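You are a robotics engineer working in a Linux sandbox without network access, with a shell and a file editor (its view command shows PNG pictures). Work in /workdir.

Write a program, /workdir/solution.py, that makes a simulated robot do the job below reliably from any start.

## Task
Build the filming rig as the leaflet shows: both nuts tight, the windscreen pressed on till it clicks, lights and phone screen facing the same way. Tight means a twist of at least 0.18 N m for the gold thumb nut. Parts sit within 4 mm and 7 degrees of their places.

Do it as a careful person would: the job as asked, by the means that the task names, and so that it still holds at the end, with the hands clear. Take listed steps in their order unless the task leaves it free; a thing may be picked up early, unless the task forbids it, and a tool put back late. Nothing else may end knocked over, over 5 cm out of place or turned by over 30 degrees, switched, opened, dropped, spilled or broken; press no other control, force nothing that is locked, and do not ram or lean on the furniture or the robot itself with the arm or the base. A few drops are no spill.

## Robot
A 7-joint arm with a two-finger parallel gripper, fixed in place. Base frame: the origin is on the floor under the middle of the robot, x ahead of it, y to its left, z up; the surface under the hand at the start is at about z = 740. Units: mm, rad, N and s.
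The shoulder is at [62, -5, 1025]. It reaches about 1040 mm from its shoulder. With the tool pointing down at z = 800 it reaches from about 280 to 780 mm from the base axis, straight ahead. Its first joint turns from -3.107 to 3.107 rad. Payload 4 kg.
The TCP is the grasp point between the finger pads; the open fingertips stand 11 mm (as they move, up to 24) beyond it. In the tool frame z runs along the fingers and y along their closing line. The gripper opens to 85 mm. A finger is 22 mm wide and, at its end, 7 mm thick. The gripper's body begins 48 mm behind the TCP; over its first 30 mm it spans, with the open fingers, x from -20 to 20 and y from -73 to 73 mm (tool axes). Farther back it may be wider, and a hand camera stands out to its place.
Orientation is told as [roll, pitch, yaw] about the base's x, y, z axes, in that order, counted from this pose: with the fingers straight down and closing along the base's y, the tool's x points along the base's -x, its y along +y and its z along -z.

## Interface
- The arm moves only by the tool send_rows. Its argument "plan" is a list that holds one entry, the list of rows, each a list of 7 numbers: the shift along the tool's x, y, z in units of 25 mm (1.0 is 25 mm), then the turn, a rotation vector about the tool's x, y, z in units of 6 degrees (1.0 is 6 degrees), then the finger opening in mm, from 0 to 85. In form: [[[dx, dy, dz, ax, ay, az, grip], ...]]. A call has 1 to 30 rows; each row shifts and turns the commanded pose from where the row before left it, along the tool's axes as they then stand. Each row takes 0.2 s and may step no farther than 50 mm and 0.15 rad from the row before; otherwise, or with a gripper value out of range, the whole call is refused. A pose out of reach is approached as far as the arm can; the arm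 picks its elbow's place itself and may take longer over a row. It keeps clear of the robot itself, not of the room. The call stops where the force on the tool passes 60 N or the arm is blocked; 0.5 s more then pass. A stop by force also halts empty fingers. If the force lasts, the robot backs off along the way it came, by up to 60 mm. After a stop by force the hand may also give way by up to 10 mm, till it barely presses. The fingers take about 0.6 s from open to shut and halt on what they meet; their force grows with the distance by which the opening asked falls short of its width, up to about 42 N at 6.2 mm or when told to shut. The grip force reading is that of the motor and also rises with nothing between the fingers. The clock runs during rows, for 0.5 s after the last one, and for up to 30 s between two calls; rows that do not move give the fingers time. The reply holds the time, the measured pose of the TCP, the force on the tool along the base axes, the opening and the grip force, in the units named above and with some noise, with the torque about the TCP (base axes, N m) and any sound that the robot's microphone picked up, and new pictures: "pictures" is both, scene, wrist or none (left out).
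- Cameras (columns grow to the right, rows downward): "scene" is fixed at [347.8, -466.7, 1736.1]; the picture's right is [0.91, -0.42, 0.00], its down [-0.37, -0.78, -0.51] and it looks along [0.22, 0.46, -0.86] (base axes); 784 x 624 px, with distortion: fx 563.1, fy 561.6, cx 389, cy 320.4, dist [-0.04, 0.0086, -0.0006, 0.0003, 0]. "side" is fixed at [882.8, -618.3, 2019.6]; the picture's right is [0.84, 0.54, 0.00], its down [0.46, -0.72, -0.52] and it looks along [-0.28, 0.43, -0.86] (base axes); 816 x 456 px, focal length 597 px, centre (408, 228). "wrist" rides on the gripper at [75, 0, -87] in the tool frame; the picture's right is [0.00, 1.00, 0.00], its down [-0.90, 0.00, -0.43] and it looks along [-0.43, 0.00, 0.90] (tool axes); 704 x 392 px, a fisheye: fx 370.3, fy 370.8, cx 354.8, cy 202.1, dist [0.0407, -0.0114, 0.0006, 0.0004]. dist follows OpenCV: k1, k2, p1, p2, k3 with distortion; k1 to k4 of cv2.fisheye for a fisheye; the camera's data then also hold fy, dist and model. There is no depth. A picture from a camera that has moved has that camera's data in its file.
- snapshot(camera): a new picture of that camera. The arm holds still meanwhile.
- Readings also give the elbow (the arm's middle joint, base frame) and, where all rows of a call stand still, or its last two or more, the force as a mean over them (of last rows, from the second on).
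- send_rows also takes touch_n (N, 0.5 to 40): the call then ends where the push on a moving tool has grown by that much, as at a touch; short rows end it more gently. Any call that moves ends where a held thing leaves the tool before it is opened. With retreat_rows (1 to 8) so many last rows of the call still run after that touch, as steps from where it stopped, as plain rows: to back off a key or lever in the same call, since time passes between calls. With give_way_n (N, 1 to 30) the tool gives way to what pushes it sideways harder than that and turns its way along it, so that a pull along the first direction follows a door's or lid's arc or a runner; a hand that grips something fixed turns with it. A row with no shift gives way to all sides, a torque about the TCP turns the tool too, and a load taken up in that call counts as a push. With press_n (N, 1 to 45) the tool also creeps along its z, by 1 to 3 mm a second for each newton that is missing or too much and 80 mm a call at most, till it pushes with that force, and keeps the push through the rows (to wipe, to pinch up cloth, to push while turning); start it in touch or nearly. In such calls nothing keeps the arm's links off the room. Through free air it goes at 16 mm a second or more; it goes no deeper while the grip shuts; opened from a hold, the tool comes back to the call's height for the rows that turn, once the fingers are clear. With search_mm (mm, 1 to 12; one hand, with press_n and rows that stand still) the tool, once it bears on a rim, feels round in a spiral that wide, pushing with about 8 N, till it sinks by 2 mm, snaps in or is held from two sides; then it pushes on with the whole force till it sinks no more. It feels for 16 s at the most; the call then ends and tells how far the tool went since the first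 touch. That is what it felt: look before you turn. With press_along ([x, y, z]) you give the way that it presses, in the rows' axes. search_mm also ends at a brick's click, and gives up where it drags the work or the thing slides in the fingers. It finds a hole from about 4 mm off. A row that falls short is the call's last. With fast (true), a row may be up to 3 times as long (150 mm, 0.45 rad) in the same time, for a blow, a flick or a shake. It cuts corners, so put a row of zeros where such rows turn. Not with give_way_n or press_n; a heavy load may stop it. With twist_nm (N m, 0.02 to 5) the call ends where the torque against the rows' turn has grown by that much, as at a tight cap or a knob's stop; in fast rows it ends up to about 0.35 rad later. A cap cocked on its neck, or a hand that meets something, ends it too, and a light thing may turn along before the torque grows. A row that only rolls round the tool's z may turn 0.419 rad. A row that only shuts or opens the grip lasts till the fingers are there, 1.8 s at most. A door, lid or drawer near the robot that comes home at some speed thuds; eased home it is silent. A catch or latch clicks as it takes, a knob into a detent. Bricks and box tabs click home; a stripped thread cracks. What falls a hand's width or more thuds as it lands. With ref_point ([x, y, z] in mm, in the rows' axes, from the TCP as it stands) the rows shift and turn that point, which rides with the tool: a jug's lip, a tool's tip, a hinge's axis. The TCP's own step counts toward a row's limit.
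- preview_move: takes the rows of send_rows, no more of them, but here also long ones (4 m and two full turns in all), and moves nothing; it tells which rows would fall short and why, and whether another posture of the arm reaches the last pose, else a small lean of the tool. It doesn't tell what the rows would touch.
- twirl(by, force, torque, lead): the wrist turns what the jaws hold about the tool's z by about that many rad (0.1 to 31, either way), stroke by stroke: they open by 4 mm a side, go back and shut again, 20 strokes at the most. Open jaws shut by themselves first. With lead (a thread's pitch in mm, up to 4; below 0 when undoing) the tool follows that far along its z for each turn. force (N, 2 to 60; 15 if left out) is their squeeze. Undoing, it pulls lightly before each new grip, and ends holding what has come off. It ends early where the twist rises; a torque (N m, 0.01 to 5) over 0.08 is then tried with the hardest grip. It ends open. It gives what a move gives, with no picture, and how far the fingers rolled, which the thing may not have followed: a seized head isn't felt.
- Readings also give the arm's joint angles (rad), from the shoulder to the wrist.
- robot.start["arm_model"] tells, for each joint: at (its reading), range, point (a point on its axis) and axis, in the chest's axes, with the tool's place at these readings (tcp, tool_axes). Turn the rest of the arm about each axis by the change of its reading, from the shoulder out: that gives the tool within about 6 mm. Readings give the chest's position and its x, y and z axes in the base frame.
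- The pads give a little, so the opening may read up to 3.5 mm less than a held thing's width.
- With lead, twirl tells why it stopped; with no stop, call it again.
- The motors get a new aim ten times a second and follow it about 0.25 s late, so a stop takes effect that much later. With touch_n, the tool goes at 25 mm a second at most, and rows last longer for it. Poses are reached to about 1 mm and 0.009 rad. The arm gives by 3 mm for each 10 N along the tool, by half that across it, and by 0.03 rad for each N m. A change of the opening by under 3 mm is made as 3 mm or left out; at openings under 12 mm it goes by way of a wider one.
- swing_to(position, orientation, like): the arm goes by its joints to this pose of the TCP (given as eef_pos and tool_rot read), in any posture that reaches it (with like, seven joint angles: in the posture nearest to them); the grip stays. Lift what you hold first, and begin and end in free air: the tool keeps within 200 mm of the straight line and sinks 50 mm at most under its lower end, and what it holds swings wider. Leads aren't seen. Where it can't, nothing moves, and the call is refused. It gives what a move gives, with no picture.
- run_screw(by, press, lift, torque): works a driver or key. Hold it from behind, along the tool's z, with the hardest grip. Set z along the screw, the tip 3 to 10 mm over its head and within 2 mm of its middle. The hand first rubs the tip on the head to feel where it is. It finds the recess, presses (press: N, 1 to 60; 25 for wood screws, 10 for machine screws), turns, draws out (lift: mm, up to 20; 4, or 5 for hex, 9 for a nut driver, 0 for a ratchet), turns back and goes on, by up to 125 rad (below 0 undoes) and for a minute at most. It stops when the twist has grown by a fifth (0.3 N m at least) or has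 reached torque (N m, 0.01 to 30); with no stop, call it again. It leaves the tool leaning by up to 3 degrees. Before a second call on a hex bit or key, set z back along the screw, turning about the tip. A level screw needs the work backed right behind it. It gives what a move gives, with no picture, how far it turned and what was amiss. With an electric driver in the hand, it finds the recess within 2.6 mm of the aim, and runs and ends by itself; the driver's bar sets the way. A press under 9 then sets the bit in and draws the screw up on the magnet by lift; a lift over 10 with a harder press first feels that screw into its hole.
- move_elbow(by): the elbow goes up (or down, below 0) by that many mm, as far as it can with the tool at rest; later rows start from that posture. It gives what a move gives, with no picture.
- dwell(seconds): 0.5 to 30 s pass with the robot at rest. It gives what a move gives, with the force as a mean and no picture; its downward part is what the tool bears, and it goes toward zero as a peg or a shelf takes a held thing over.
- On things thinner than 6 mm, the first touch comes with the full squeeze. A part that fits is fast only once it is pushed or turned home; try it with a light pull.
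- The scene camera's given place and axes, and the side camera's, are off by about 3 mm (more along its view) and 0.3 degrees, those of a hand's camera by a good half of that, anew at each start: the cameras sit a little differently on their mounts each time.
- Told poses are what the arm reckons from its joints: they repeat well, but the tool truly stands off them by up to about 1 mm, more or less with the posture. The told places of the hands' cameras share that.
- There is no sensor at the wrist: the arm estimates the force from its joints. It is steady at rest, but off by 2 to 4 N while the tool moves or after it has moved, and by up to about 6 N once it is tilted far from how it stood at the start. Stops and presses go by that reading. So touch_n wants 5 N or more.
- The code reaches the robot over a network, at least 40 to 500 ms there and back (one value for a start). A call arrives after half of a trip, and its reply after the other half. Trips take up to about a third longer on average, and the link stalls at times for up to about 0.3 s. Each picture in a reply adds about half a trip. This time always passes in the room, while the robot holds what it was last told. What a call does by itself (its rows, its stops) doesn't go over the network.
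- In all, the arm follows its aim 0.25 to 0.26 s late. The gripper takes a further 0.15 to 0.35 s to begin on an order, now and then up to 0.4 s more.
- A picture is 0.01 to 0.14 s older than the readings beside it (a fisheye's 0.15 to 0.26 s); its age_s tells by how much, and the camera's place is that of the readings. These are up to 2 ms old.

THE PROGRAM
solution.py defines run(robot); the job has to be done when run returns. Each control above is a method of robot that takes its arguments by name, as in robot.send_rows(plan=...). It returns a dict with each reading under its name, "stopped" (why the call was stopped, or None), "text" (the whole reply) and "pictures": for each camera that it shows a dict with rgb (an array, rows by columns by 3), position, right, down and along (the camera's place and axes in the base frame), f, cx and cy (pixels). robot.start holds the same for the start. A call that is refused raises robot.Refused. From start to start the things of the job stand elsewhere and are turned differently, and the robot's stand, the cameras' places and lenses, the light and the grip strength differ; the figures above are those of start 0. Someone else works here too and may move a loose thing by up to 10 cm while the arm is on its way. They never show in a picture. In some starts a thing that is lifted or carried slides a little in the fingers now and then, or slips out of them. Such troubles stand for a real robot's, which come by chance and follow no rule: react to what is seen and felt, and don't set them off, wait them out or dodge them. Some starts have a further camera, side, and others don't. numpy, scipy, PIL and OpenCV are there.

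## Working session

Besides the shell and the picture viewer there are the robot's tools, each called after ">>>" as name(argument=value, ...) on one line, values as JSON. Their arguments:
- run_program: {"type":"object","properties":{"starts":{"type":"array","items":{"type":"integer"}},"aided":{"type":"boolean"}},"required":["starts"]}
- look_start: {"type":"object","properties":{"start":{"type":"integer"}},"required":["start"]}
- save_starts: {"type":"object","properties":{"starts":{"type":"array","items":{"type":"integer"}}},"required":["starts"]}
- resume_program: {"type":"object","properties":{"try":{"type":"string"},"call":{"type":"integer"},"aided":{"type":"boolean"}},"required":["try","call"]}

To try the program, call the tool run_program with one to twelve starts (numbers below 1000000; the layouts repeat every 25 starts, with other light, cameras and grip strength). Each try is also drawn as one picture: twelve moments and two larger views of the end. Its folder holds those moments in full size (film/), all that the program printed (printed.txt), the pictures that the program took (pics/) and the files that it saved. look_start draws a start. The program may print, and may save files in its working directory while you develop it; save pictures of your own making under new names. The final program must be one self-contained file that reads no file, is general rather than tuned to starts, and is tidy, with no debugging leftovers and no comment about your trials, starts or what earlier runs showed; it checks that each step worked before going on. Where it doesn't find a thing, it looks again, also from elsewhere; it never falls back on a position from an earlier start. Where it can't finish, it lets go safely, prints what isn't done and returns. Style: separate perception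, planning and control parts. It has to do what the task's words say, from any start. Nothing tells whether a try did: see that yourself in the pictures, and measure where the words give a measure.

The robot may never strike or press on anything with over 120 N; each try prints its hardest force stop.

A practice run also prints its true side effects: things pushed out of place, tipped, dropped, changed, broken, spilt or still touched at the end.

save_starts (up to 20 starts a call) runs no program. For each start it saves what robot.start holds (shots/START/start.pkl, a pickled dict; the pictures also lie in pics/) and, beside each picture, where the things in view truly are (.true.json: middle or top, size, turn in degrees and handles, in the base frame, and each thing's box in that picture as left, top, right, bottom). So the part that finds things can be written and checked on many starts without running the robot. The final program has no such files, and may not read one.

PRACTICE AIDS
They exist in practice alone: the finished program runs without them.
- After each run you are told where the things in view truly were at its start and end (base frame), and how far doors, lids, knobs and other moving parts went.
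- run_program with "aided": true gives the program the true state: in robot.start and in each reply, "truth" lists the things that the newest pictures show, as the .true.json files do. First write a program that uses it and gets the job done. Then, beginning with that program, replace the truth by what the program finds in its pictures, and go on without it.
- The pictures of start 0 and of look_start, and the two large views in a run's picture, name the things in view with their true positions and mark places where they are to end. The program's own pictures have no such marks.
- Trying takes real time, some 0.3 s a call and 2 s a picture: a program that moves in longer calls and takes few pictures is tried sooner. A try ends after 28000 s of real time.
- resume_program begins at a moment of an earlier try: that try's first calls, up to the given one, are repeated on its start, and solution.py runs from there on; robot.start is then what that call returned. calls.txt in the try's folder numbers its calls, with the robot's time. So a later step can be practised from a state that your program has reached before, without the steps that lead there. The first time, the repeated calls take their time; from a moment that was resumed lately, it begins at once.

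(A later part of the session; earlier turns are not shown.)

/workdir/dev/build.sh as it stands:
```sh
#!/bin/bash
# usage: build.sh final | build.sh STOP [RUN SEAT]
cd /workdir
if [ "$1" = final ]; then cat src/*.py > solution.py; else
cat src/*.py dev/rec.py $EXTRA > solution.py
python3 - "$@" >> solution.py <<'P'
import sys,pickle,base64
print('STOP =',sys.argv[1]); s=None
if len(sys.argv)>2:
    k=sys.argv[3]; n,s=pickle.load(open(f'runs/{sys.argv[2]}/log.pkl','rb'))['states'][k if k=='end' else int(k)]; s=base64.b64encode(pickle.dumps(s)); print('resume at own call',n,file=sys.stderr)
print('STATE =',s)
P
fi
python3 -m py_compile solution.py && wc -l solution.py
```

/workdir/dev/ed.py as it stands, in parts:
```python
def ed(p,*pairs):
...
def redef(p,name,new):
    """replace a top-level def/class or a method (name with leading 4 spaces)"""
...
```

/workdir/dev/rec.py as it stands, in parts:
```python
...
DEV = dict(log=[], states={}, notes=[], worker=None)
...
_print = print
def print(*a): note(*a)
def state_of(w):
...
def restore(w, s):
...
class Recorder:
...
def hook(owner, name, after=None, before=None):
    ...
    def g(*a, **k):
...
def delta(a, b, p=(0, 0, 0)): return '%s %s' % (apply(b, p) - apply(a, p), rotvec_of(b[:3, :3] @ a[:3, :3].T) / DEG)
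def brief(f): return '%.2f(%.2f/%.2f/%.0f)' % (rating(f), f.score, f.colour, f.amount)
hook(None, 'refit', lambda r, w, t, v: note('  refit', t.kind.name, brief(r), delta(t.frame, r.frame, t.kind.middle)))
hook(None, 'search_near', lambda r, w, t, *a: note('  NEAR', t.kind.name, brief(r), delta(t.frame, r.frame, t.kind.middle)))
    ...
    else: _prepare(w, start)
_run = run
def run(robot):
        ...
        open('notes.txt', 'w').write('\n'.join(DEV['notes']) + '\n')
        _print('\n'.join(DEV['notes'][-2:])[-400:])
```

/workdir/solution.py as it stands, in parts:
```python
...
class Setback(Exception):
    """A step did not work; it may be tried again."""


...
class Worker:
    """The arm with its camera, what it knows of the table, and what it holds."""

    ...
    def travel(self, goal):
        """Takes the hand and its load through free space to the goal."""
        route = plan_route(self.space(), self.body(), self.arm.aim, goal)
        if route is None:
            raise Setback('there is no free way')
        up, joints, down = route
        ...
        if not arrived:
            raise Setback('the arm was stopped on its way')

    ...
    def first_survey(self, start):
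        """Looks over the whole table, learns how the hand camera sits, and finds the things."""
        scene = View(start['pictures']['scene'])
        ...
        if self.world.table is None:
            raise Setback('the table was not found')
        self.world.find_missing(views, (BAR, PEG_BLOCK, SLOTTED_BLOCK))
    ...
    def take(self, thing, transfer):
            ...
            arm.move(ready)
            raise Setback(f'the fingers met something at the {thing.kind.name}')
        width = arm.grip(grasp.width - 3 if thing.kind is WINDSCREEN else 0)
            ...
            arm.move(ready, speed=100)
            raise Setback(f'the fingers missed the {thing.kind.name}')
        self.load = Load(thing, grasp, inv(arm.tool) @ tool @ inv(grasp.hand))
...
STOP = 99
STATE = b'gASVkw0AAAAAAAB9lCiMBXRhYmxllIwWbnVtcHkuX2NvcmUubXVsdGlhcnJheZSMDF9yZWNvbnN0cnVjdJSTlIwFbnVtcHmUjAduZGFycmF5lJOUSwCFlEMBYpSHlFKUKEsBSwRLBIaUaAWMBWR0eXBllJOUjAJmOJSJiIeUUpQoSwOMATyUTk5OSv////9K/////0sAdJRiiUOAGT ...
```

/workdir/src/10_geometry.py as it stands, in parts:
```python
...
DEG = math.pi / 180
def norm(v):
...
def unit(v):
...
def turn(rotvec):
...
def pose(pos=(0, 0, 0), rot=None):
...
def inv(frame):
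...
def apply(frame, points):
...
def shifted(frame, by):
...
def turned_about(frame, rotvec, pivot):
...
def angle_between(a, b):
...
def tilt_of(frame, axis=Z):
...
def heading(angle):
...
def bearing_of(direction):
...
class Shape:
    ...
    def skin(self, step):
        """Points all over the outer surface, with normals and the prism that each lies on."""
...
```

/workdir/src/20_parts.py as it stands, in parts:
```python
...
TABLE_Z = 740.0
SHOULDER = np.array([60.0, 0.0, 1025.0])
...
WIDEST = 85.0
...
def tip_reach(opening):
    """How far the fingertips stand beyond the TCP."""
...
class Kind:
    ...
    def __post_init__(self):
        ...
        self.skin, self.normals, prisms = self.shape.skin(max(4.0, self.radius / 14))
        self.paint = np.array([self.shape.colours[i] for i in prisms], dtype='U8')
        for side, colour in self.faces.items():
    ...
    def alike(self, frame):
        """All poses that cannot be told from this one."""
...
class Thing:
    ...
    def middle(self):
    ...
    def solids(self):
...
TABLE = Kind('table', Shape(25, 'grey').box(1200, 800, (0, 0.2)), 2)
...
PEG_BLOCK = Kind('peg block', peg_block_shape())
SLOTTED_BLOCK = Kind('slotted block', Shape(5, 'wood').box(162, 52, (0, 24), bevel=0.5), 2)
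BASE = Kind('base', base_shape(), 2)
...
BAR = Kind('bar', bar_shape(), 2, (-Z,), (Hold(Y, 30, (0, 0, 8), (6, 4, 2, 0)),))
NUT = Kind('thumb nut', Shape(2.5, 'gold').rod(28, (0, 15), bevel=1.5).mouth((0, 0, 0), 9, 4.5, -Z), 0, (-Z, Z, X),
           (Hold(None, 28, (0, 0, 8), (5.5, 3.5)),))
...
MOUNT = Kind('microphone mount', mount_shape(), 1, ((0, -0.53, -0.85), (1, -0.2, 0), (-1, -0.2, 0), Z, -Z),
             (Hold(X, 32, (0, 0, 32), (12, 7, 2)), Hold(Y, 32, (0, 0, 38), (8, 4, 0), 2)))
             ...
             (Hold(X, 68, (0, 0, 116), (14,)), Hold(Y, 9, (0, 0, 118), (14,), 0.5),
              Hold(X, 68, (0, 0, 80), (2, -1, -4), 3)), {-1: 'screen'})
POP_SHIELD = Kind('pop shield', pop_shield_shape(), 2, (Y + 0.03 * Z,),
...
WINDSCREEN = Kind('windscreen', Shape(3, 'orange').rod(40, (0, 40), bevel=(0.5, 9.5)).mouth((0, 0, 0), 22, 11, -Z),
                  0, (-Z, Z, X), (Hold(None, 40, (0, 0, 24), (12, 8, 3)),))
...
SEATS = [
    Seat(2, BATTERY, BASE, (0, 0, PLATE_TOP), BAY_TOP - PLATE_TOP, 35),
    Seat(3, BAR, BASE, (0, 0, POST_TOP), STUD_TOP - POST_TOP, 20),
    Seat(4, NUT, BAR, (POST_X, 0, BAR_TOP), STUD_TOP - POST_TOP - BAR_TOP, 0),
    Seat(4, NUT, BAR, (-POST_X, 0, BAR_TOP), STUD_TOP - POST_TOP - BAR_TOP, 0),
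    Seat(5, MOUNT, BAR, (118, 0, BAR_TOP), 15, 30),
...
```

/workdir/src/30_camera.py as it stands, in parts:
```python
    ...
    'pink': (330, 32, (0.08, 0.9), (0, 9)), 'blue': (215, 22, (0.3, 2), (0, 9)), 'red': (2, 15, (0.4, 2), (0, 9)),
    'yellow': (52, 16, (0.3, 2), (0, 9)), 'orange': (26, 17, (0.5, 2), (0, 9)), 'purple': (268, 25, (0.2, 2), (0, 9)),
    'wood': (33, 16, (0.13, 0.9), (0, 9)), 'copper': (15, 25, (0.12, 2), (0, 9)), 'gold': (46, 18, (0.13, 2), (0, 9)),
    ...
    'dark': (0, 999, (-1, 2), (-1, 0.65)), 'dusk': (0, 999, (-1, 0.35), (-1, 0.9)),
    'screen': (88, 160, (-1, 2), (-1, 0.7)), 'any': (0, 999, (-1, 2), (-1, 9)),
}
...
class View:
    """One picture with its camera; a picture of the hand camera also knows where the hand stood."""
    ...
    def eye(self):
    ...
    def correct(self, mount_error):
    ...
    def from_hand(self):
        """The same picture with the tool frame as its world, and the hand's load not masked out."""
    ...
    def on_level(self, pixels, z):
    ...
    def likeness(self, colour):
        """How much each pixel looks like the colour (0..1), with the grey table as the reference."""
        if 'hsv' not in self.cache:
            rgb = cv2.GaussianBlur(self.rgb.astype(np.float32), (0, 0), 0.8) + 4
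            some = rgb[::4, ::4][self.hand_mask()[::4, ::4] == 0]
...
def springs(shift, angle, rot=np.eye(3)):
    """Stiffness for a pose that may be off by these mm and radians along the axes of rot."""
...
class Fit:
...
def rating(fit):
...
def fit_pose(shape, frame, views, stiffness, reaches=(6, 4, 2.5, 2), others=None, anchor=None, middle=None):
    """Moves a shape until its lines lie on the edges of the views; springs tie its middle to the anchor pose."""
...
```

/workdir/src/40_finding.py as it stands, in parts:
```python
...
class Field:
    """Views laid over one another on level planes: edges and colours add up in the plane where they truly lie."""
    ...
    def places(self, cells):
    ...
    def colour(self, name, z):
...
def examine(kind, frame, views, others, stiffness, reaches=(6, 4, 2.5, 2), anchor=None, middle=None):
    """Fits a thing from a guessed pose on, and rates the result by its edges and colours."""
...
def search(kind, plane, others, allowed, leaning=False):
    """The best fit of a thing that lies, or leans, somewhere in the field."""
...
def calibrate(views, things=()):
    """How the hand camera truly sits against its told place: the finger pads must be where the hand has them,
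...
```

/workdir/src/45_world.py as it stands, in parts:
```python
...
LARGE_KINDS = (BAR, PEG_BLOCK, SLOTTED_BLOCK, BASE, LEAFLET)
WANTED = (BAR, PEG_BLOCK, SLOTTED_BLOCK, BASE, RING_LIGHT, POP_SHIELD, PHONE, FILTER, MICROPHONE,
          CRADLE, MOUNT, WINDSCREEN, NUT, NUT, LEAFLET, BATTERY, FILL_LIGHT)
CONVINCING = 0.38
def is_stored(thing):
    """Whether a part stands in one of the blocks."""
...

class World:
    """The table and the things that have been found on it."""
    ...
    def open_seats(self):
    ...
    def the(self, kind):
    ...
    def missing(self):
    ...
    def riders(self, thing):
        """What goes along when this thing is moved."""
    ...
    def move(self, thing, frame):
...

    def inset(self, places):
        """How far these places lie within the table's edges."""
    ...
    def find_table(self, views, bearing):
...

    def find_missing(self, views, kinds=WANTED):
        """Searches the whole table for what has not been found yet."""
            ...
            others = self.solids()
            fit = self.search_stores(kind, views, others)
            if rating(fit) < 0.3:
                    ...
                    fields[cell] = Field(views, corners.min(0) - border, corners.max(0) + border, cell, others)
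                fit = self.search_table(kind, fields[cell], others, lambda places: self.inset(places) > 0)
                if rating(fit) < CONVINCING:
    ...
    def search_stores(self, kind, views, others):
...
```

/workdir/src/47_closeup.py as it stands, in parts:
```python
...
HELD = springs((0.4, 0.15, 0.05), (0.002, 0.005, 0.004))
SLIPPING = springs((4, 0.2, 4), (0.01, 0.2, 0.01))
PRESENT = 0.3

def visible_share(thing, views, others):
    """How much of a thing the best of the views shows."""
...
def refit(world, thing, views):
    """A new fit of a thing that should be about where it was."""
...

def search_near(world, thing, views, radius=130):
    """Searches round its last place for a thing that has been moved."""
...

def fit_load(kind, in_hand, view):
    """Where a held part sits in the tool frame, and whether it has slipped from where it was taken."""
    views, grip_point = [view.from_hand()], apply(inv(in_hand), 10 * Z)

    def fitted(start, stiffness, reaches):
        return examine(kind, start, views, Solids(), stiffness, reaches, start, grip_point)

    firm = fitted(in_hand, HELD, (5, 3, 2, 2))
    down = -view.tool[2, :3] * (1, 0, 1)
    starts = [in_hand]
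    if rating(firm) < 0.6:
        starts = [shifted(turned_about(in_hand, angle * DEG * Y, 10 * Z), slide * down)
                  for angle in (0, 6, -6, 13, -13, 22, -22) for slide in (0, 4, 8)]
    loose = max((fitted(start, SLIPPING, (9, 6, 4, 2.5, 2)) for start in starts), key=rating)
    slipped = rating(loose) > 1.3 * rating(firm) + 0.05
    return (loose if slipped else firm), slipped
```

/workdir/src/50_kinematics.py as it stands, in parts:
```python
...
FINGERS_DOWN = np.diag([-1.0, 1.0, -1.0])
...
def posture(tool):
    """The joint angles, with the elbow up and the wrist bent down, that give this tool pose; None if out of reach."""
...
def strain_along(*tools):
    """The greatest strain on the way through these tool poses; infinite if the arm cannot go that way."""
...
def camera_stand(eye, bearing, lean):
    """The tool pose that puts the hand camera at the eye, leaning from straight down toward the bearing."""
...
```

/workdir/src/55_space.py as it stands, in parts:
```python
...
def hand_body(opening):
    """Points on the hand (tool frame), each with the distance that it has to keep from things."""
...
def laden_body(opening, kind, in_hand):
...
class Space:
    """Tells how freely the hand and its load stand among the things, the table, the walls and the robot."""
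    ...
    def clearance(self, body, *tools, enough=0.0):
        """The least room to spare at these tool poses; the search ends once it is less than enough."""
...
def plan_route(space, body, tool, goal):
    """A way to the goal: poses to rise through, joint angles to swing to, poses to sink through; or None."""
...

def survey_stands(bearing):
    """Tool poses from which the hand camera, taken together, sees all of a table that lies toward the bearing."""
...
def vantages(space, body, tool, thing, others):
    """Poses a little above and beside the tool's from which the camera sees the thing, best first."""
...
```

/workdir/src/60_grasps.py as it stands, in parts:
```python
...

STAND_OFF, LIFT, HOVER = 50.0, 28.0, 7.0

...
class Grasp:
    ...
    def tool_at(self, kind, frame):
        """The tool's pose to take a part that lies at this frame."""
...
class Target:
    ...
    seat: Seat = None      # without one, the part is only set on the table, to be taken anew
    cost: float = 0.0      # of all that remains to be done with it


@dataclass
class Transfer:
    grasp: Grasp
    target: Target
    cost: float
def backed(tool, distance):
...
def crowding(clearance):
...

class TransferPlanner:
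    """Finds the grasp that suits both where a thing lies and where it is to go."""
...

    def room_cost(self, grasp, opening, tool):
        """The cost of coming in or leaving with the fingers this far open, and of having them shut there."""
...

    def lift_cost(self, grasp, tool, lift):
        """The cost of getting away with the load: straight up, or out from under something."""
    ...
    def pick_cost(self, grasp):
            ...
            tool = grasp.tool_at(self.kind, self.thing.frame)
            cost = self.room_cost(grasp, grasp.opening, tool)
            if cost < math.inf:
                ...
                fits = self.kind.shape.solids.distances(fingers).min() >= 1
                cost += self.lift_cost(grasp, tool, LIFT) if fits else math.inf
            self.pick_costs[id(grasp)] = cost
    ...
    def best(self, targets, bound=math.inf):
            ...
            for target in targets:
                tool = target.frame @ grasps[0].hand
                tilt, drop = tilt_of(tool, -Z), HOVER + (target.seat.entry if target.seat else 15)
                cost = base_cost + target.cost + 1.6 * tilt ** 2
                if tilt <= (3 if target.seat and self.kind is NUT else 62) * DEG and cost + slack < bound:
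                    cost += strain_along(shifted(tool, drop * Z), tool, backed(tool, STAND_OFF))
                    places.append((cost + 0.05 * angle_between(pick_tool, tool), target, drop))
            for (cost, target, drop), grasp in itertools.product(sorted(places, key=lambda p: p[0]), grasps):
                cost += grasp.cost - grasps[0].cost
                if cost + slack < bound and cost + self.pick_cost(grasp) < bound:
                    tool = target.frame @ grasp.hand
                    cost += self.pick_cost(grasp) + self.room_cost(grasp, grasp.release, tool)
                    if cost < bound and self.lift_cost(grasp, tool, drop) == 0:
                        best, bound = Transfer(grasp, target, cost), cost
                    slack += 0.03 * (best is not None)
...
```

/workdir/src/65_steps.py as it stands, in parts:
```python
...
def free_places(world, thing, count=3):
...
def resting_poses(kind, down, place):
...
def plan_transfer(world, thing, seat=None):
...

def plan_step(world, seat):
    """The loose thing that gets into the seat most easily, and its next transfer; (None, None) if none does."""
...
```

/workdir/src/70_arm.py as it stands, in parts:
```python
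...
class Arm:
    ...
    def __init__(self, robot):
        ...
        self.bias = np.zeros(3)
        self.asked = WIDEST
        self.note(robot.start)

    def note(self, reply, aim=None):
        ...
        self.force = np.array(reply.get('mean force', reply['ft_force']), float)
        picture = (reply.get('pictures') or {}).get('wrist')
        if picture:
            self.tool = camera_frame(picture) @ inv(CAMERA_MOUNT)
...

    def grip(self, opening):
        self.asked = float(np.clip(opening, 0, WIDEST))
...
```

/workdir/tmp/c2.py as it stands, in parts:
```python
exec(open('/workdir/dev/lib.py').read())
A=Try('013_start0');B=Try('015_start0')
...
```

```bash
cd /workdir; cat > tmp/e.py <<'E'
import sys; sys.path.insert(0,'/workdir/dev')
from ed import *
ed('src/20_parts.py',"{-1: 'screen'}","{-1: 'not purple'}","dtype='U8'","dtype='U12'")
ed('src/30_camera.py',"    'screen': (88, 160, (-1, 2), (-1, 0.7)), 'any'","    'any'",
"'purple': (268, 25, (0.2, 2), (0, 9))","'purple': (268, 25, (0.2, 2), (0.3, 9))",
'''        if 'hsv' not in self.cache:
''','''        if colour.startswith('not '):
            return 1 - self.likeness(colour[4:])
        if 'hsv' not in self.cache:
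''')

ed('src/45_world.py','''    def inset(self, places):''','''    def strike_off(self, thing):
        gone = (thing, *self.riders(thing))
        self.things = [t for t in self.things if t not in gone]

    def inset(self, places):''')
redef('src/45_world.py','    find_missing','''
    def find_missing(self, views, kinds=WANTED, convincing=CONVINCING):
        """Searches the whole table for what has not been found yet."""
        corners, fields = apply(self.table, TABLE.skin), {}
        for kind in [kind for kind in self.missing() if kind in kinds]:
            others = self.solids()
            fit = search_stores(kind, {thing.kind: thing.frame for thing in self.things}, views, others)
            if rating(fit) < 0.8 * convincing:
                cell, border = (4, 200) if kind in LARGE_KINDS else (2.5, 50)
                if cell not in fields:
                    fields[cell] = Field(views, corners.min(0) - border, corners.max(0) + border, cell, others)
                fit = search_lying(kind, fields[cell], others, lambda places: self.inset(places) > 0)
                if rating(fit) < convincing:
                    continue
            self.things.append(Thing(kind, fit.frame))
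''')
redef('src/45_world.py','    search_stores','')
redef('src/45_world.py','    search_table','')
ed('src/45_world.py','''class World:''','''def search_lying(kind, plane, others, allowed):
    """The best fit of a thing on the table; a small one may also lean on something."""
    fit = search(kind, plane, others, allowed)
    if rating(fit) < 0.45 and kind not in LARGE_KINDS:
        leaning = search(kind, plane, others, allowed, leaning=True)
        fit = leaning if rating(leaning) > 1.15 * rating(fit) else fit
    return fit


class World:''')

redef('src/47_closeup.py','search_near','''
def search_near(world, kind, place, views, *left_out, radius=140):
    """Searches round a place for a thing that has been moved or has fallen."""
    others, reach = world.solids(*left_out), radius + kind.radius + 15
    plane = Field(views, place - reach, place + reach, 4 if kind in LARGE_KINDS else 2, others)

    def allowed(places):
        return (norm(places - place[:2]) < radius) & (world.inset(places) > 0)

    return search_lying(kind, plane, others, allowed)


def find_again(world, thing, views, doubt=0.5):
    """Refits a thing; if that rates below `doubt`, it is also searched for round its place."""
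    fit = refit(world, thing, views)
    if rating(fit) < doubt and not thing.seat and not is_stored(thing):
        elsewhere = search_near(world, thing.kind, thing.middle, views, thing, *world.riders(thing))
        if rating(elsewhere) > max(1.15 * rating(fit), CONVINCING):
            return replace(elsewhere, frame=min(thing.kind.alike(elsewhere.frame),
                                                key=lambda frame: angle_between(frame, thing.frame)))
    return fit


def displacement(thing, frame):
    """How far, at the most, a thing's surface is from where it would be at this frame."""
    points = thing.kind.skin * (1 if thing.kind.turns else Z)
    return norm(apply(frame, points) - apply(thing.frame, points)).max()


def note_changes(world, views, *left_out):
    """Checks all that the views show well and takes note of what has been moved.
    Gives the things that were found elsewhere, and those that were not found."""
    moved, gone = [], []
    for thing in world.things:
        near = [view for view in views if norm(view.eye - thing.middle) < 600]
        if thing.seat or thing in left_out or not near or visible_share(thing, near, world.solids(thing)) < 0.7:
            continue
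        fit = find_again(world, thing, near, ABSENT)
        if rating(fit) < ABSENT:
            gone.append(thing)
        elif rating(fit) > CONVINCING and displacement(thing, fit.frame) > 8:
            world.move(thing, fit.frame)
            moved.append(thing)
    return moved, gone
''')
ed('src/47_closeup.py','PRESENT = 0.3','ABSENT, PRESENT = 0.17, 0.27',
'HELD = ','SEATED = springs((0.8, 0.8, 4), (0.03, 0.03, 0.03))\nHELD = ')
redef('src/47_closeup.py','fit_load','''
def fit_load(kind, in_hand, view):
    """Where a held part sits in the tool frame, and whether it has slipped from where it sat."""
    views, grip_point = [view.from_hand()], apply(inv(in_hand), 10 * Z)

    def fitted(start, stiffness, reaches):
        return fit_pose(kind.shape, start, views, stiffness, reaches, middle=grip_point)

    firm = fitted(in_hand, HELD, (5, 3, 2, 2))
    if firm.score > 0.6:
        return firm, False
    down = -view.tool[2, :3] * (1, 0, 1)
    starts = [shifted(turned_about(in_hand, angle * DEG * Y, 10 * Z), slide * down)
              for angle in (0, 6, -6, 13, -13, 22, -22) for slide in (0, 4, 8)]
    loose = max((fitted(start, SLIPPING, (9, 6, 4, 2.5, 2)) for start in starts), key=lambda fit: fit.score)
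    slipped = loose.score > 1.3 * firm.score + 0.08
    return (loose if slipped else firm), slipped
''')

redef('src/55_space.py','survey_stands','''
def survey_stands(bearing, again=False):
    """Tool poses from which the hand camera, taken together, sees all of a table that lies toward the bearing."""
    arcs = (((310, 1160, 22, (-55, -25, 0, 25, 55)), (690, 1170, -8, (45, 15, -15, -45))) if again else
            ((380, 1170, 5, (45, 15, -15, -45)), (615, 1220, 2, (-33, 0, 33))))
    tools = [camera_stand(SHOULDER * (1, 1, 0) + far * heading(bearing + a * DEG) + z * Z, bearing + a * DEG, lean * DEG)
             for far, z, lean, angles in arcs for a in angles]
    return [tool for tool in tools if posture(tool) is not None]


def stands_over(space, place):
    """Tool poses to both sides of a place and well above it, from which the hand camera looks at it."""
    bearing = bearing_of(place - SHOULDER)
    for side in (1, -1):
        aside = place + 85 * side * heading(bearing + math.pi / 2)
        tools = (camera_stand(aside + up * (Z - math.tan(lean * DEG) * heading(bearing)), bearing, lean * DEG)
                 for up in (290, 360, 430) for lean in (-10, 5, -25, 20, 35))
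        yield from itertools.islice((t for t in tools if posture(t) is not None
                                     and space.clearance(hand_body(WIDEST), t) > 25), 1)
''')

# planner: placing an already held part
ed('src/60_grasps.py','''                    tool = target.frame @ grasp.hand
                    cost += self.pick_cost(grasp) + self.room_cost(grasp, grasp.release, tool)
                    if cost < bound and self.lift_cost(grasp, tool, drop) == 0:
''','''                    cost += self.pick_cost(grasp) + placing_cost(self.space, self.kind, grasp, target)
                    if cost < bound:
''','''                tool = target.frame @ grasps[0].hand
                tilt, drop = tilt_of(tool, -Z), HOVER + (target.seat.entry if target.seat else 15)
                cost = base_cost + target.cost + 1.6 * tilt ** 2
                if tilt <= (3 if target.seat and self.kind is NUT else 62) * DEG and cost + slack < bound:
                    cost += strain_along(shifted(tool, drop * Z), tool, backed(tool, STAND_OFF))
                    places.append((cost + 0.05 * angle_between(pick_tool, tool), target, drop))
            for (cost, target, drop), grasp in''','''                cost = base_cost + 0.05 * angle_between(pick_tool, target.frame @ grasps[0].hand)
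                places.append((cost + reaching_cost(grasps[0], target, bound - slack - cost), target))
            for (cost, target), grasp in''',
'self.room_cost(grasp, grasp.opening, tool)','room_cost(self.space, grasp, grasp.opening, tool)',
'self.lift_cost(grasp, tool, LIFT)','lift_cost(self.space, self.kind, grasp, tool, LIFT)',
'''    cost: float = 0.0      # of all that remains to be done with it
''','''    cost: float = 0.0      # of all that remains to be done with it

    @property
    def drop(self):
        """The length of the last, straight way down."""
        return HOVER + (self.seat.entry if self.seat else 10)
''','STAND_OFF, LIFT, HOVER = 50.0, 28.0, 7.0','STAND_OFF, LIFT, HOVER = 50.0, 28.0, 12.0')
redef('src/60_grasps.py','    room_cost','')
redef('src/60_grasps.py','    lift_cost','')
ed('src/60_grasps.py','class TransferPlanner:','''def room_cost(space, grasp, opening, tool):
    """The cost of coming in or leaving with the fingers this far open, and of having them shut there."""
    shut, wide = hand_body(round(grasp.width)), hand_body(round(opening))
    if space.clearance(shut, tool) < 0 or space.clearance(wide, tool) < 0:
        return math.inf
    return crowding(space.clearance(wide, *(backed(tool, d) for d in (8, 20, 35, STAND_OFF))))


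def lift_cost(space, kind, grasp, tool, lift):
    """The cost of getting away with the load: straight up, or out from under something."""
    laden = laden_body(grasp.width, kind, inv(grasp.hand))
    lifted = shifted(tool, lift * Z)
    if space.clearance(hand_body(round(grasp.width)), shifted(tool, lift / 2 * Z)) < 0:
        return math.inf
    for cost, way in ((0, Z), (1, unit(tool[:3, 2] * (-1, -1, 0)))):
        if space.clearance(laden, *(shifted(lifted, d * way) for d in range(0, 100, 18))) >= 1:
            return cost
    return math.inf


def reaching_cost(grasp, target, bound=math.inf):
    """The target's own cost and that of the arm's posture there; infinite if it passes the bound."""
    tool = target.frame @ grasp.hand
    tilt = tilt_of(tool, -Z)
    cost = target.cost + 1.6 * tilt ** 2
    if tilt > (3 if target.seat and target.seat.kind is NUT else 62) * DEG or cost >= bound:
        return math.inf
    return cost + strain_along(shifted(tool, target.drop * Z), tool, backed(tool, STAND_OFF))


def placing_cost(space, kind, grasp, target):
    tool = target.frame @ grasp.hand
    cost = room_cost(space, grasp, grasp.release, tool)
    return cost if cost < math.inf and lift_cost(space, kind, grasp, tool, target.drop) == 0 else math.inf


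def best_target(space, kind, grasp, targets):
    """Where a part that is already held can go most easily; None if to none of the targets."""
    best, bound = None, math.inf
    for cost, target in sorted(((reaching_cost(grasp, t), t) for t in targets), key=lambda pair: pair[0]):
        cost += placing_cost(space, kind, grasp, target) if cost < bound else 0
        if cost < bound:
            best, bound = target, cost
    return best


class TransferPlanner:''')

ed('src/65_steps.py','''def plan_step(world, seat):''','''def plan_parking(world, thing, grasp):
    """Where a held part can be set down: best standing at a free place, else lying, else where it came from."""
    kind = thing.kind
    targets = [Target(thing.frame, cost=0 if is_stored(thing) else 5)]
    for place, down in itertools.product(free_places(world, thing), kind.downs):
        upright = kind.stands and down is kind.downs[0]
        targets += [Target(frame, cost=0 if upright else 3) for some in resting_poses(kind, down, place)
                    for frame in (kind.alike(some) if not kind.turns else [some])]
    return best_target(Space(world, thing), kind, grasp, targets)


def plan_step(world, seat):''')

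ed('src/70_arm.py','''        self.asked = WIDEST
        self.note''','''        self.asked = WIDEST
        self.sounds = []
        self.note''','''        picture = (reply.get('pictures') or {}).get('wrist')
''','''        self.sounds += [line for line in reply['text'].splitlines() if line.startswith('heard')]
        picture = (reply.get('pictures') or {}).get('wrist')
''')
redef('src/70_arm.py','    heard','''
    def heard(self, *sounds):
        return any(sound in line for line in self.sounds for sound in sounds)

    def stopped_by(self, cause):
        return cause in (self.reply['stopped'] or '')
''')
ed('src/70_arm.py','''    def grip(self, opening):''','''    def lower(self, depth, touch=8):
        """Goes straight down until the tool meets something, by this depth at the most."""
        count = math.ceil(depth / 2.5)
        return not self.follow([shifted(self.aim, -depth * (i + 1) / count * Z) for i in range(count)], touch_n=touch)

    def push(self, force, idle, floor):
        """Pushes down with this force over the idle reading, but not below the floor; then eases off.
        Gives the force that was felt."""
        felt = 0.0
        for _ in range(14):
            if felt > force - 2 or self.tool[2, 3] < floor:
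                break
            self.move_by(-min(0.45 * (force - felt), 8) * Z, speed=30, settle=2)
            felt = self.force[2] - idle[2]
        self.move_by(max(self.tool[2, 3] - self.aim[2, 3] - 0.5, 0) * Z, speed=40)
        return felt

    def twirl(self, **options):
        self.note(self.robot.twirl(**options))
        self.asked = min(self.opening, WIDEST)

    def grip(self, opening):''')
E
python3 tmp/e.py
cat > src/75_worker.py <<'E'

# =====================================================================================
# Control: looking, carrying, taking and setting down
# =====================================================================================

class Setback(Exception):
    """A step did not work; it may be tried again."""


@dataclass
class Load:
    thing: Thing           # keeps the pose at which it was taken
    taken: Grasp
    in_hand: np.ndarray    # the part's pose in the tool frame

    @property
    def grasp(self):
        return replace(self.taken, hand=inv(self.in_hand))


class Worker:
    """The arm with its camera, what it knows of the table, and what it holds."""

    def __init__(self, robot):
        self.arm, self.world = Arm(robot), World()
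        scene = View(robot.start['pictures']['scene'])
        self.bearing = bearing_of(scene.on_level(scene.middle[None], TABLE_Z)[0] - SHOULDER)
        self.mount_error = np.eye(4)
        self.load = None
        self.lost = []     # things that are not where they were last known to be

    def look(self):
        picture = self.arm.picture()
        self.check_hold()
        held = self.load and self.load.thing.kind.shape.solids.moved(self.load.in_hand)
        view = View(picture, self.arm.tool, self.arm.opening, held)
        view.correct(self.mount_error)
        return view

    def look_from(self, stands):
        views = []
        for stand in stands:
            self.travel(stand)
            views.append(self.look())
        return views

    def body(self):
        if self.load:
            return laden_body(self.arm.opening, self.load.thing.kind, self.load.in_hand)
        return hand_body(round(min(self.arm.opening, WIDEST)))

    def travel(self, goal):
        """Takes the hand and its load through free space to the goal."""
        route = plan_route(Space(self.world), self.body(), self.arm.aim, goal)
        if route is None:
            raise Setback('there is no free way')
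        up, joints, down = route
        arrived = self.arm.move(*up) and (joints is None or self.arm.swing(joints)) and self.arm.move(*down)
        self.check_hold()
        if not arrived:
            raise Setback('the arm was stopped on its way')

    def check_hold(self):
        if self.load and self.arm.stopped_by('left the tool'):
            self.arm.rest(4)
        if self.load and self.arm.opening < 0.9 * self.load.taken.width - 1.5 - 8 * (self.load.thing.kind is WINDSCREEN):
            self.lost.append(Thing(self.load.thing.kind, self.arm.tool @ self.load.in_hand))
            self.load = None
            raise Setback(f'the {self.lost[-1].kind.name} slipped out of the fingers')

    def lose(self, thing):
        self.world.strike_off(thing)
        self.lost.append(thing)
        raise Setback(f'the {thing.kind.name} is not where it should be')

    def first_survey(self):
        """Looks over the whole table, learns how the hand camera sits, and finds the things."""
        views = [self.look()]
        for again in (False, True):
            openings = itertools.chain((60, 30), itertools.repeat(WIDEST))
            for stand, opening in zip(survey_stands(self.bearing, again), openings):
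                if self.arm.swing(posture(stand)):
                    if opening != self.arm.asked:
                        self.arm.grip(opening)
                    views.append(self.look())
            self.mount_error = calibrate(views)
            self.world = World()
            self.world.find_table(views, self.bearing)
            if self.world.table is not None:
                self.world.find_missing(views, (BAR, PEG_BLOCK, SLOTTED_BLOCK))
                self.mount_error = calibrate(views, self.world.things)
                self.world.find_missing(views)
            if not self.world.missing():
                return
        if self.world.table is None:
            raise Setback('the table was not found')

    def find_lost(self):
        """Looks for what is missing: first round the place where it was lost, then all over the table."""
        world = self.world
        if world.missing():
            self.arm.grip(WIDEST)
        while self.lost:
            thing = self.lost.pop()
            place = np.append(thing.middle[:2], TABLE_Z)
            views = self.look_from(stands_over(Space(world), place))
            fit = search_near(world, thing.kind, place, views, radius=200) if views else Fit(thing.frame)
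            if rating(fit) > CONVINCING:
                world.things.append(Thing(thing.kind, fit.frame))
                note_changes(world, views)
        views = []
        for again in (False, True):
            if world.missing():
                views += self.look_from(survey_stands(self.bearing, again))
                for thing in note_changes(world, views)[1]:
                    if thing.kind is not BASE:
                        world.strike_off(thing)
                world.find_missing(views, convincing=PRESENT if again else CONVINCING)

    def approach(self, thing, ready):
        """Comes up to a thing, looking at it from the side and from the ready pose.
        Tells whether it, and all round it, still stood as expected."""
        world, views = self.world, []
        for stand in vantages(Space(world), self.body(), ready, thing, world.solids(thing))[:1] + [ready]:
            views += self.look_from([stand])
            if len(views) > 1 and any(thing in some for some in note_changes(world, views[-1:])):
                return False
            fit = find_again(world, thing, views)
            if rating(fit) < PRESENT:
                self.lose(thing)
            moved = displacement(thing, fit.frame) > 6
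            world.move(thing, fit.frame)
            if moved or (len(views) == 1 and note_changes(world, views, thing)[0]):
                return False
        return True

    def close_on(self, thing, tool, width):
        """Moves the open fingers in and shuts them on a thing of this width."""
        arm, ready, opening = self.arm, self.arm.aim, self.arm.asked
        if not arm.move(backed(tool, STAND_OFF - 8), tool, speed=60, touch_n=14):
            arm.move(ready, speed=100)
            raise Setback(f'the fingers met something at the {thing.kind.name}')
        soft = thing.kind is WINDSCREEN
        if not -3.6 - 8 * soft < arm.grip(width - 14 if soft else 0) - width < 3:
            arm.grip(opening)
            arm.move(ready, speed=100)
            raise Setback(f'the fingers missed the {thing.kind.name}')

    def take(self, thing, grasp):
        """Takes a thing up; gives False if things have been moved, so that the transfer must be planned anew."""
        self.arm.grip(grasp.opening)
        if not self.approach(thing, backed(grasp.tool_at(thing.kind, thing.frame), STAND_OFF)):
            return False
        tool = grasp.tool_at(thing.kind, thing.frame)
        self.close_on(thing, tool, grasp.width)
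        self.world.strike_off(thing)
        self.load = Load(thing, grasp, inv(self.arm.tool) @ tool @ inv(grasp.hand))
        self.load.in_hand[1, 3] = inv(grasp.hand)[1, 3]
        self.look()
        self.arm.move_by(LIFT * Z, speed=50)
        self.check_hold()
        return True

    def look_at_load(self):
        """Gives a new view and the held part's pose in the tool frame; a slip is taken note of."""
        view = self.look()
        fit, slipped = fit_load(self.load.thing.kind, self.load.in_hand, view)
        if slipped:
            self.load.in_hand = fit.frame
        return view, fit.frame

    def let_go(self, frame, seat=None):
        """Opens the fingers, leaving the part at this frame, and draws back."""
        thing = Thing(self.load.thing.kind, frame, seat)
        self.arm.grip(self.load.taken.release)
        self.load = None
        self.world.things.append(thing)
        self.arm.move(backed(self.arm.tool, STAND_OFF), speed=100)
        return thing

    def lay_down(self, target):
        """Sets the held part on the table, at the target if that can still be reached."""
        arm, load = self.arm, self.load
        for _ in range(3):
            if not target or not best_target(Space(self.world), load.thing.kind, load.grasp, [target]):
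                target = plan_parking(self.world, load.thing, load.grasp)
            if not target:
                break
            self.travel(shifted(target.frame @ inv(load.in_hand), target.drop * Z))
            view, in_hand = self.look_at_load()
            home = target.frame @ inv(in_hand)
            if not note_changes(self.world, [view])[0] and angle_between(home, arm.aim) < 0.1:
                arm.move(shifted(home, 8 * Z), speed=60)
                arm.lower(8.5)
                self.let_go(target.frame)
                return
        raise Setback(f'there is no place for the {load.thing.kind.name}')

    def drag_base(self, drag):
        """Draws the base a little aside by one of its posts, and finds it again."""
        arm, base = self.arm, self.world.the(BASE)
        path = [inv(base.frame) @ tool for tool in drag_path(self.world, drag)]
        arm.grip(40)
        if not self.approach(base, backed(base.frame @ path[0], STAND_OFF)):
            return
        path = [base.frame @ hand for hand in path]
        self.close_on(base, path[0], 20)
        arm.move(*(shifted(tool, 2.5 * Z) for tool in path), path[-1], speed=35)
        arm.grip(40)
        arm.move_by(STAND_OFF * Z)
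        self.world.move(base, drag.base_at(base.frame))
        fit = find_again(self.world, base, self.look_from(stands_over(Space(self.world), base.frame[:3, 3])), 1)
        self.world.move(base, fit.frame)
E
cat > src/80_fitting.py <<'E'

# =====================================================================================
# Control: fitting a part into its seat
# =====================================================================================

THREAD_PITCH, NUT_TORQUE = 1.25, 0.3
NUDGES = (0, 0, 1.5, -1.5, 0, 3, -3)


class Fitting:
    """Brings the held part into its seat, makes it fast, and checks that it sits there."""

    def __init__(self, worker, target):
        self.worker, self.arm, self.world, self.load = worker, worker.arm, worker.world, worker.load
        self.seat, self.kind, self.host = target.seat, target.seat.kind, worker.world.the(target.seat.host)
        self.in_host = inv(self.host.frame) @ target.frame
        self.views = []
        self.home = self.idle = None

    @property
    def target(self):
        return Target(self.host.frame @ self.in_host, self.seat)

    @property
    def short(self):
        """How far the held part still is above its place."""
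        return self.arm.tool[2, 3] - self.home[2, 3]

    def hover(self):
        """The tool's pose just above the seat, for the way that the part now sits in the fingers."""
        if not best_target(Space(self.world), self.kind, self.load.grasp, [self.target]):
            if angle_between(self.load.grasp.hand, self.load.taken.hand) > 3 * DEG:
                raise Setback(f'the {self.kind.name} sits badly in the fingers')
        return shifted(self.target.frame @ inv(self.load.in_hand), self.target.drop * Z)

    def look(self):
        """Looks at the held part and at the host that is to take it."""
        view, in_hand = self.worker.look_at_load()
        self.views = self.views[-2:] + [view]
        fit = refit(self.world, self.host, self.views)
        if rating(fit) > ABSENT:
            self.world.move(self.host, fit.frame)
        self.home, self.idle = self.target.frame @ inv(in_hand), self.arm.force

    def take_aim(self, from_the_side):
        if from_the_side:
            stands = vantages(Space(self.world), self.worker.body(), self.hover(), self.host, self.world.solids(self.host))
            for stand in stands[len(self.views) > 0:][:1]:
                self.worker.travel(stand)
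                self.look()
        for _ in range(3):
            self.worker.travel(self.hover())
            self.look()
            if norm(self.hover()[:3, 3] - self.arm.aim[:3, 3]) < 3:
                return

    def enter(self, nudge, feel_round):
        """Lowers the part onto its seat and pushes; tells whether it has gone in."""
        arm, entry, floor = self.arm, self.seat.entry, self.home[2, 3] - 4
        arm.move(shifted(self.home, (entry + 6) * Z + nudge * unit(self.home[:3, 0] * (1, 1, 0))), speed=40)
        if not arm.lower(entry + 14):
            return False
        if self.kind is NUT:
            return self.short < entry + 1
        if self.short > entry - 3.5:
            arm.push(0.6 * min(self.seat.push, 30), self.idle, floor)
        if self.short > entry - 3.5 and feel_round:
            arm.rest(3, press_n=15, search_mm=3, press_along=(-arm.tool[2, :3]).tolist())
            arm.aim = arm.tool
        return self.short < entry - 3.5

    def run(self):
        for attempt, nudge in enumerate(NUDGES):
            self.take_aim(attempt in (0, 4))
            self.arm.sounds.clear()
            if self.enter(nudge, attempt in (1, 4)):
                break
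            slid = self.short - self.seat.entry
            self.arm.move_by(max(self.target.drop - self.short, 6) * Z, speed=40)
            if slid > 1.5:
                self.load.in_hand = shifted(self.load.in_hand, -slid * self.arm.tool[2, :3])
        else:
            raise Setback(f'the {self.kind.name} did not go in')
        firm = self.screw_down() if self.kind is NUT else self.push_home()
        thing = self.worker.let_go(self.target.frame, self.seat)
        height = self.confirm(thing)
        if self.kind is WINDSCREEN:
            firm = self.arm.heard('click', 'snap')
        if self.kind is not NUT and (not firm or height > 2):
            self.press_on(thing)

    def push_home(self):
        force = min(self.seat.push, 35)
        felt = self.arm.push(force, self.idle, self.home[2, 3] - 3)
        return felt > force - 4 and abs(self.short) < 1.5

    def screw_down(self):
        for _ in range(5):
            self.arm.twirl(by=31, force=20, torque=NUT_TORQUE, lead=THREAD_PITCH)
            if self.arm.reply['stopped']:
                break
        return self.arm.stopped_by('twist')

    def confirm(self, thing):
        """Looks whether the part sits in its seat; gives how much too high it does."""
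        fit = examine(self.kind, thing.frame, [self.worker.look()], self.world.solids(thing), SEATED)
        return fit.frame[2, 3] - thing.frame[2, 3]

    def press_on(self, thing):
        """Presses on the part's top with the fingertips."""
        arm, opening = self.arm, 20 if self.kind is MOUNT else 0
        top = self.kind.skin[norm(self.kind.skin[:, :2]) < 17, 2].max()
        tools = [thing.frame @ pose((top + tip_reach(opening)) * Z, turn(yaw * Z) @ FINGERS_DOWN)
                 for yaw in np.arange(4) * math.pi / 2]
        space = Space(self.world, thing)
        home = min(tools, key=lambda tool: strain_along(shifted(tool, 30 * Z), tool)
                   + crowding(space.clearance(hand_body(opening), tool)))
        arm.grip(opening)
        self.worker.travel(shifted(home, 30 * Z))
        arm.rest(3)
        idle = arm.force
        arm.lower(36)
        arm.push(self.seat.push, idle, home[2, 3] - 4)
        short = arm.tool[2, 3] - home[2, 3]
        arm.move_by(40 * Z, speed=100)
        return short
E
cat > src/90_job.py <<'E'

# =====================================================================================
# The job
# =====================================================================================

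MOST_SETBACKS = 5


def install(worker, seat):
    """Brings a part to its seat, with as many grasps as that takes."""
    for _ in range(8):
        thing, transfer = plan_step(worker.world, seat)
        if not transfer:
            raise Setback(f'no way was found to take the {seat.kind.name}')
        if not worker.take(thing, transfer.grasp):
            continue
        if transfer.target.seat:
            return Fitting(worker, transfer.target).run()
        worker.lay_down(transfer.target)
    raise Setback(f'the {seat.kind.name} did not get to its seat')


def stand_aside(worker, thing):
    """Moves a part that lies awkwardly toward standing at a free place."""
    for _ in range(3):
        transfer = plan_transfer(worker.world, thing)
        if not transfer:
            return
        if worker.take(thing, transfer.grasp):
            return worker.lay_down(transfer.target)


def recover(worker):
    if worker.load:
        worker.lay_down(None)
    worker.find_lost()


def prepare(worker):
    """Settles which way the rig faces, and makes room for it."""
    worker.first_survey()
    worker.find_lost()
    world = worker.world
    first_frame = world.the(BASE).frame
    for _ in range(MOST_SETBACKS):
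        try:
            recover(worker)
            facing, drag, awkward = plan_site(world, first_frame)
            if drag:
                worker.drag_base(drag)
                continue
            world.the(BASE).frame = world.the(BASE).frame @ facing
            for thing in awkward:
                stand_aside(worker, thing)
            return
        except Setback as setback:
            print(f'While making room: {setback}.')


def build(worker):
    setbacks = dict.fromkeys(SEATS, 0)
    while worker.world.open_seats():
        seat = min(worker.world.open_seats(), key=lambda seat: (seat.panel, setbacks[seat] // 3))
        if setbacks[seat] >= MOST_SETBACKS:
            return
        try:
            recover(worker)
            install(worker, seat)
        except Setback as setback:
            print(f'Step {seat.panel}: {setback}.')
            setbacks[seat] += 1


def run(robot):
    worker = Worker(robot)
    prepare(worker)
    build(worker)
E
cat tmp/w.txt | sort -n
```

```text
0 front   95 0.4 0.1 0.0 0.0 1.3 2.6 0.1 0.2 0.1 0.6 0.1 0.2 0.4 3+1s  
1 front  161 0.1 0.5 0.0 0.1 5.8 5.5 0.2 0.2 0.2 0.5 0.3 0.2 0.1 37+5s (1, -8, 0)  | microphone mount 8.1 | fill light 9.2 5.4
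3 front   93 0.1 0.1 0.0 0.0 0.3 5.5 0.2 0.1 0.0 1.1 4.5 0.2 0.7 4+2s   | fill light 9.8
```

```bash
cd /workdir; python3 - <<'E'
s=open('dev/rec.py').read()
a=s.index("hook(None, 'refit'"); b=s.index('_run = run')
s=s[:a]+'''TN = {'base':'rig base','bar':'rig bar','microphone':'pencil mic','phone':'purple phone','leaflet':'rig leaflet'}
def terr(kind, frame):
    r = next((r for n, k, r in [e for e in DEV['log'] if e][::-1] if not isinstance(r, str) and r.get('truth')), None)
    c = [t for t in r['truth'] if TN.get(kind.name, kind.name) in t['name']] if r else []
    if not c: return ''
    m = apply(frame, kind.middle); t = min(c, key=lambda t: norm(m - t['centre']))
    return ' T%s t%d' % ((t['centre'] - m).round(1), t['tilt'])
hook(None, 'note_changes', lambda r, *a: (DEV.update(quiet=0), (r[0] or r[1]) and note('  CHANGES', [[t.kind.name for t in x] for x in r])), lambda *a: DEV.update(quiet=1))
hook(None, 'refit', lambda r, w, t, v: (not DEV.get('quiet') or rating(r) < 0.2) and note('  refit', t.kind.name, brief(r), delta(t.frame, r.frame, t.kind.middle), terr(t.kind, r.frame)))
hook(None, 'search_near', lambda r, w, k, p, *a, **o: note('  NEAR', k.name, brief(r), apply(r.frame, k.middle) - p, 'tilt', round(tilt_of(r.frame) / DEG), terr(k, r.frame)))
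hook(None, 'fit_load', lambda r, k, h, v, *a: note('  load %.2f/%.0f' % (r[0].score, r[0].amount), 'SLIP' if r[1] else '', delta(h, r[0].frame), terr(k, v.tool @ r[0].frame)))
hook(None, 'plan_site', lambda r, *a: note('site', r and (r[0][0, 0], r[1], [t.kind.name for t in r[2]]), 'cpu', _time.process_time()))
hook(Fitting, 'enter', lambda r, f, *a: note('  enter', r, a, 'short', float(f.short), f.arm.tool[:2, 3] - f.home[:2, 3]))
hook(Fitting, 'push_home', lambda r, f: note('  home', r, float(f.short)))
hook(Fitting, 'screw_down', lambda r, f: note('  screwed', r, float(f.short), f.arm.reply['stopped']))
hook(Fitting, 'confirm', lambda r, f, t: note('  confirm', r, DEV.get('seated'), terr(t.kind, t.frame)))
hook(None, 'examine', lambda r, k, fr, v, o, st, *a, **b: st is SEATED and DEV.update(seated=brief(r) + delta(fr, r.frame)))
hook(Fitting, 'press_on', lambda r, f, t: note('  pressed', r, f.arm.sounds))
hook(Arm, 'push', lambda r, a, f, i, fl: note('    push %d felt %.1f over floor %.1f' % (f, r, a.tool[2, 3] - fl)))
hook(Worker, 'first_survey', lambda r, w: note('survey', w.world.missing() and [k.name for k in w.world.missing()], [(t.kind.name, terr(t.kind, t.frame)) for t in w.world.things if 0]))
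def _save(w, seat):
    DEV['states'][SEATS.index(seat)] = DEV['states']['c%d' % (len(DEV['log']) - 1)] = (len(DEV['log']) - 1, state_of(w))
    if SEATS.index(seat) >= STOP: raise KeyboardInterrupt
    note('=== seat', SEATS.index(seat), seat.kind.name, 't', w.arm.reply['time'], 'cpu', _time.process_time())
    if w.arm.reply.get('truth'): w.arm.robot.snapshot(camera='scene')
hook(None, 'install', before=_save)
hook(Worker, '__init__', lambda r, w, *a: DEV.update(worker=w))
hook(Worker, 'take', before=lambda w, t, g: note('take', t.kind.name, 'cost', float(g.cost), 'w', g.width, 'tilt', round(tilt_of(g.tool_at(t.kind, t.frame), -Z) / DEG), 'up-tilt', round(tilt_of(g.hand, -Z) / DEG)))
hook(Worker, 'close_on', lambda r, w, *a: note('  width', w.arm.opening))
_prepare = prepare
def prepare(w):
    if STATE: restore(w, pickle.loads(base64.b64decode(STATE)))
    else: _prepare(w)
'''+s[b:]
s=s.replace("_print('\\n'.join(DEV['notes'][-2:])[-400:])","_print(DEV['notes'][-1][-200:])")
open('dev/rec.py','w').write(s)
E
sed -i "s/k if k=='end' else int(k)/int(k) if k.isdigit() else k/" dev/build.sh; dev/build.sh 99; cat tmp/w.txt | sort -n
```

```text
2348 solution.py
0 front   95 0.4 0.1 0.0 0.0 1.3 2.6 0.1 0.2 0.1 0.6 0.1 0.2 0.4 3+1s  
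1 front  161 0.1 0.5 0.0 0.1 5.8 5.5 0.2 0.2 0.2 0.5 0.3 0.2 0.1 37+5s (1, -8, 0)  | microphone mount 8.1 | fill light 9.2 5.4
3 front   93 0.1 0.1 0.0 0.0 0.3 5.5 0.2 0.1 0.0 1.1 4.5 0.2 0.7 4+2s   | fill light 9.8
```

```bash
cd /workdir; dev/build.sh 2
```

```text
2348 solution.py
```

>>> run_program(starts=[1,3], aided=true)

```text
start 1: the program ran to its end; ended at 394 s after 140 calls; force stops 0; side effects: none; picture: runs/016_start1/film.png
truly, at the start (base frame, mm): filming rig base middle [562.0, 214.0, 786.0], turned 79.0 degrees; white battery pack middle [346.0, 356.0, 752.0], turned 6.0 degrees; pink rig bar middle [704.0, 388.0, 748.0], turned 88.0 degrees; stand ring light middle [634.0, -232.0, 827.0], turned 169.0 degrees; blue phone cradle middle [412.0, 28.0, 773.0], turned 23.0 degrees; grey fill light middle [396.0, -76.0, 751.0], turned -84.0 degrees; red microphone mount middle [570.0, -196.0, 760.0], turned 84.0 degrees; black pop shield middle [684.0, 33.0, 806.0], turned 169.0 degrees; purple phone middle [617.0, 526.0, 814.0], turned -16.0 degrees; yellow light filter middle [598.0, 458.0, 780.0], turned -16.0 degrees; silver pencil microphone middle [585.0, 414.0, 797.0], turned -16.0 degrees; gold thumb nut middle [470.0, -238.0, 747.0], turned 151.0 degrees; gold thumb nut middle [447.0, 92.0, 747.0], turned 158.0 degrees; orange windscreen middle [475.0, 367.0, 760.0], turned -14.0 degrees; peg block middle [659.0, -99.0, 751.0], turned -101.0 degrees
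truly, at the end (base frame, mm): filming rig base middle [573.0, 215.0, 786.0], turned 72.0 degrees; white battery pack middle [573.0, 215.0, 766.0], turned 72.0 degrees; pink rig bar middle [573.0, 215.0, 814.0], turned 72.0 degrees; stand ring light middle [634.0, -232.0, 827.0], turned 169.0 degrees; blue phone cradle middle [412.0, 28.0, 773.0], turned 23.0 degrees; grey fill light middle [396.0, -76.0, 751.0], turned -84.0 degrees; red microphone mount middle [570.0, -196.0, 760.0], turned 84.0 degrees; black pop shield middle [684.0, 33.0, 806.0], turned 169.0 degrees; purple phone middle [617.0, 526.0, 814.0], turned -16.0 degrees; yellow light filter middle [598.0, 458.0, 780.0], turned -16.0 degrees; silver pencil microphone middle [585.0, 414.0, 797.0], turned -16.0 degrees; gold thumb nut middle [317.0, -364.0, 747.0], turned 174.0 degrees; gold thumb nut middle [447.0, 92.0, 747.0], turned 158.0 degrees; orange windscreen middle [475.0, 367.0, 760.0], turned -14.0 degrees; slotted block middle [600.0, 467.0, 752.0], turned 74.0 degrees; filming rig leaflet middle [862.0, 19.0, 873.0], turned -90.0 degrees
[140]   pressed 1.46 []

start 3: the program ran to its end; ended at 261 s after 107 calls; force stops 0; side effects: none; picture: runs/016_start3/film.png
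truly, at the start (base frame, mm): filming rig base middle [501.0, 262.0, 786.0], turned -177.0 degrees; white battery pack middle [502.0, 403.0, 752.0], turned -175.0 degrees; pink rig bar middle [667.0, 197.0, 748.0], turned -88.0 degrees; stand ring light middle [590.0, -211.0, 827.0], turned 180.0 degrees; blue phone cradle middle [358.0, -21.0, 773.0], turned 93.0 degrees; grey fill light middle [466.0, -254.0, 771.0], turned 64.0 degrees; red microphone mount middle [685.0, -76.0, 760.0], turned 163.0 degrees; black pop shield middle [590.0, 59.0, 806.0], turned 180.0 degrees; purple phone middle [627.0, 590.0, 814.0], turned -31.0 degrees; yellow light filter middle [592.0, 529.0, 780.0], turned -31.0 degrees; silver pencil microphone middle [568.0, 490.0, 797.0], turned -31.0 degrees; gold thumb nut middle [568.0, 165.0, 747.0], turned 135.0 degrees; gold thumb nut middle [474.0, -79.0, 747.0], turned 69.0 degrees; orange windscreen middle [495.0, 729.0, 760.0], turned 140.0 degrees; peg block middle [590.0, -76.0, 751.0], turned -90.0 degrees
truly, at the end (base frame, mm): filming rig base middle [501.0, 262.0, 786.0], turned -177.0 degrees; white battery pack middle [501.0, 262.0, 766.0], turned -177.0 degrees; pink rig bar middle [501.0, 262.0, 814.0], turned -177.0 degrees; stand ring light middle [590.0, -211.0, 827.0], turned -180.0 degrees; blue phone cradle middle [302.0, -38.0, 750.0], turned 99.0 degrees; grey fill light middle [395.0, -254.0, 781.0], turned 69.0 degrees; red microphone mount middle [685.0, -76.0, 760.0], turned 163.0 degrees; black pop shield middle [588.0, 58.0, 806.0], turned -180.0 degrees; purple phone middle [627.0, 590.0, 814.0], turned -31.0 degrees; yellow light filter middle [592.0, 529.0, 780.0], turned -31.0 degrees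; silver pencil microphone middle [568.0, 490.0, 797.0], turned -31.0 degrees; gold thumb nut middle [568.0, 165.0, 747.0], turned 135.0 degrees; gold thumb nut middle [474.0, -79.0, 747.0], turned 69.0 degrees; orange windscreen middle [495.0, 729.0, 760.0], turned 140.0 degrees; slotted block middle [596.0, 537.0, 752.0], turned 59.0 degrees; filming rig leaflet middle [845.0, 341.0, 873.0], turned -95.0 degrees
[107]   confirm 1.4 0.80(0.84/1.00/111)[0.53 0.31 1.4 ] [-0.39 -0.43  0.06]  T[1.4 0.6 1. ] t0
```

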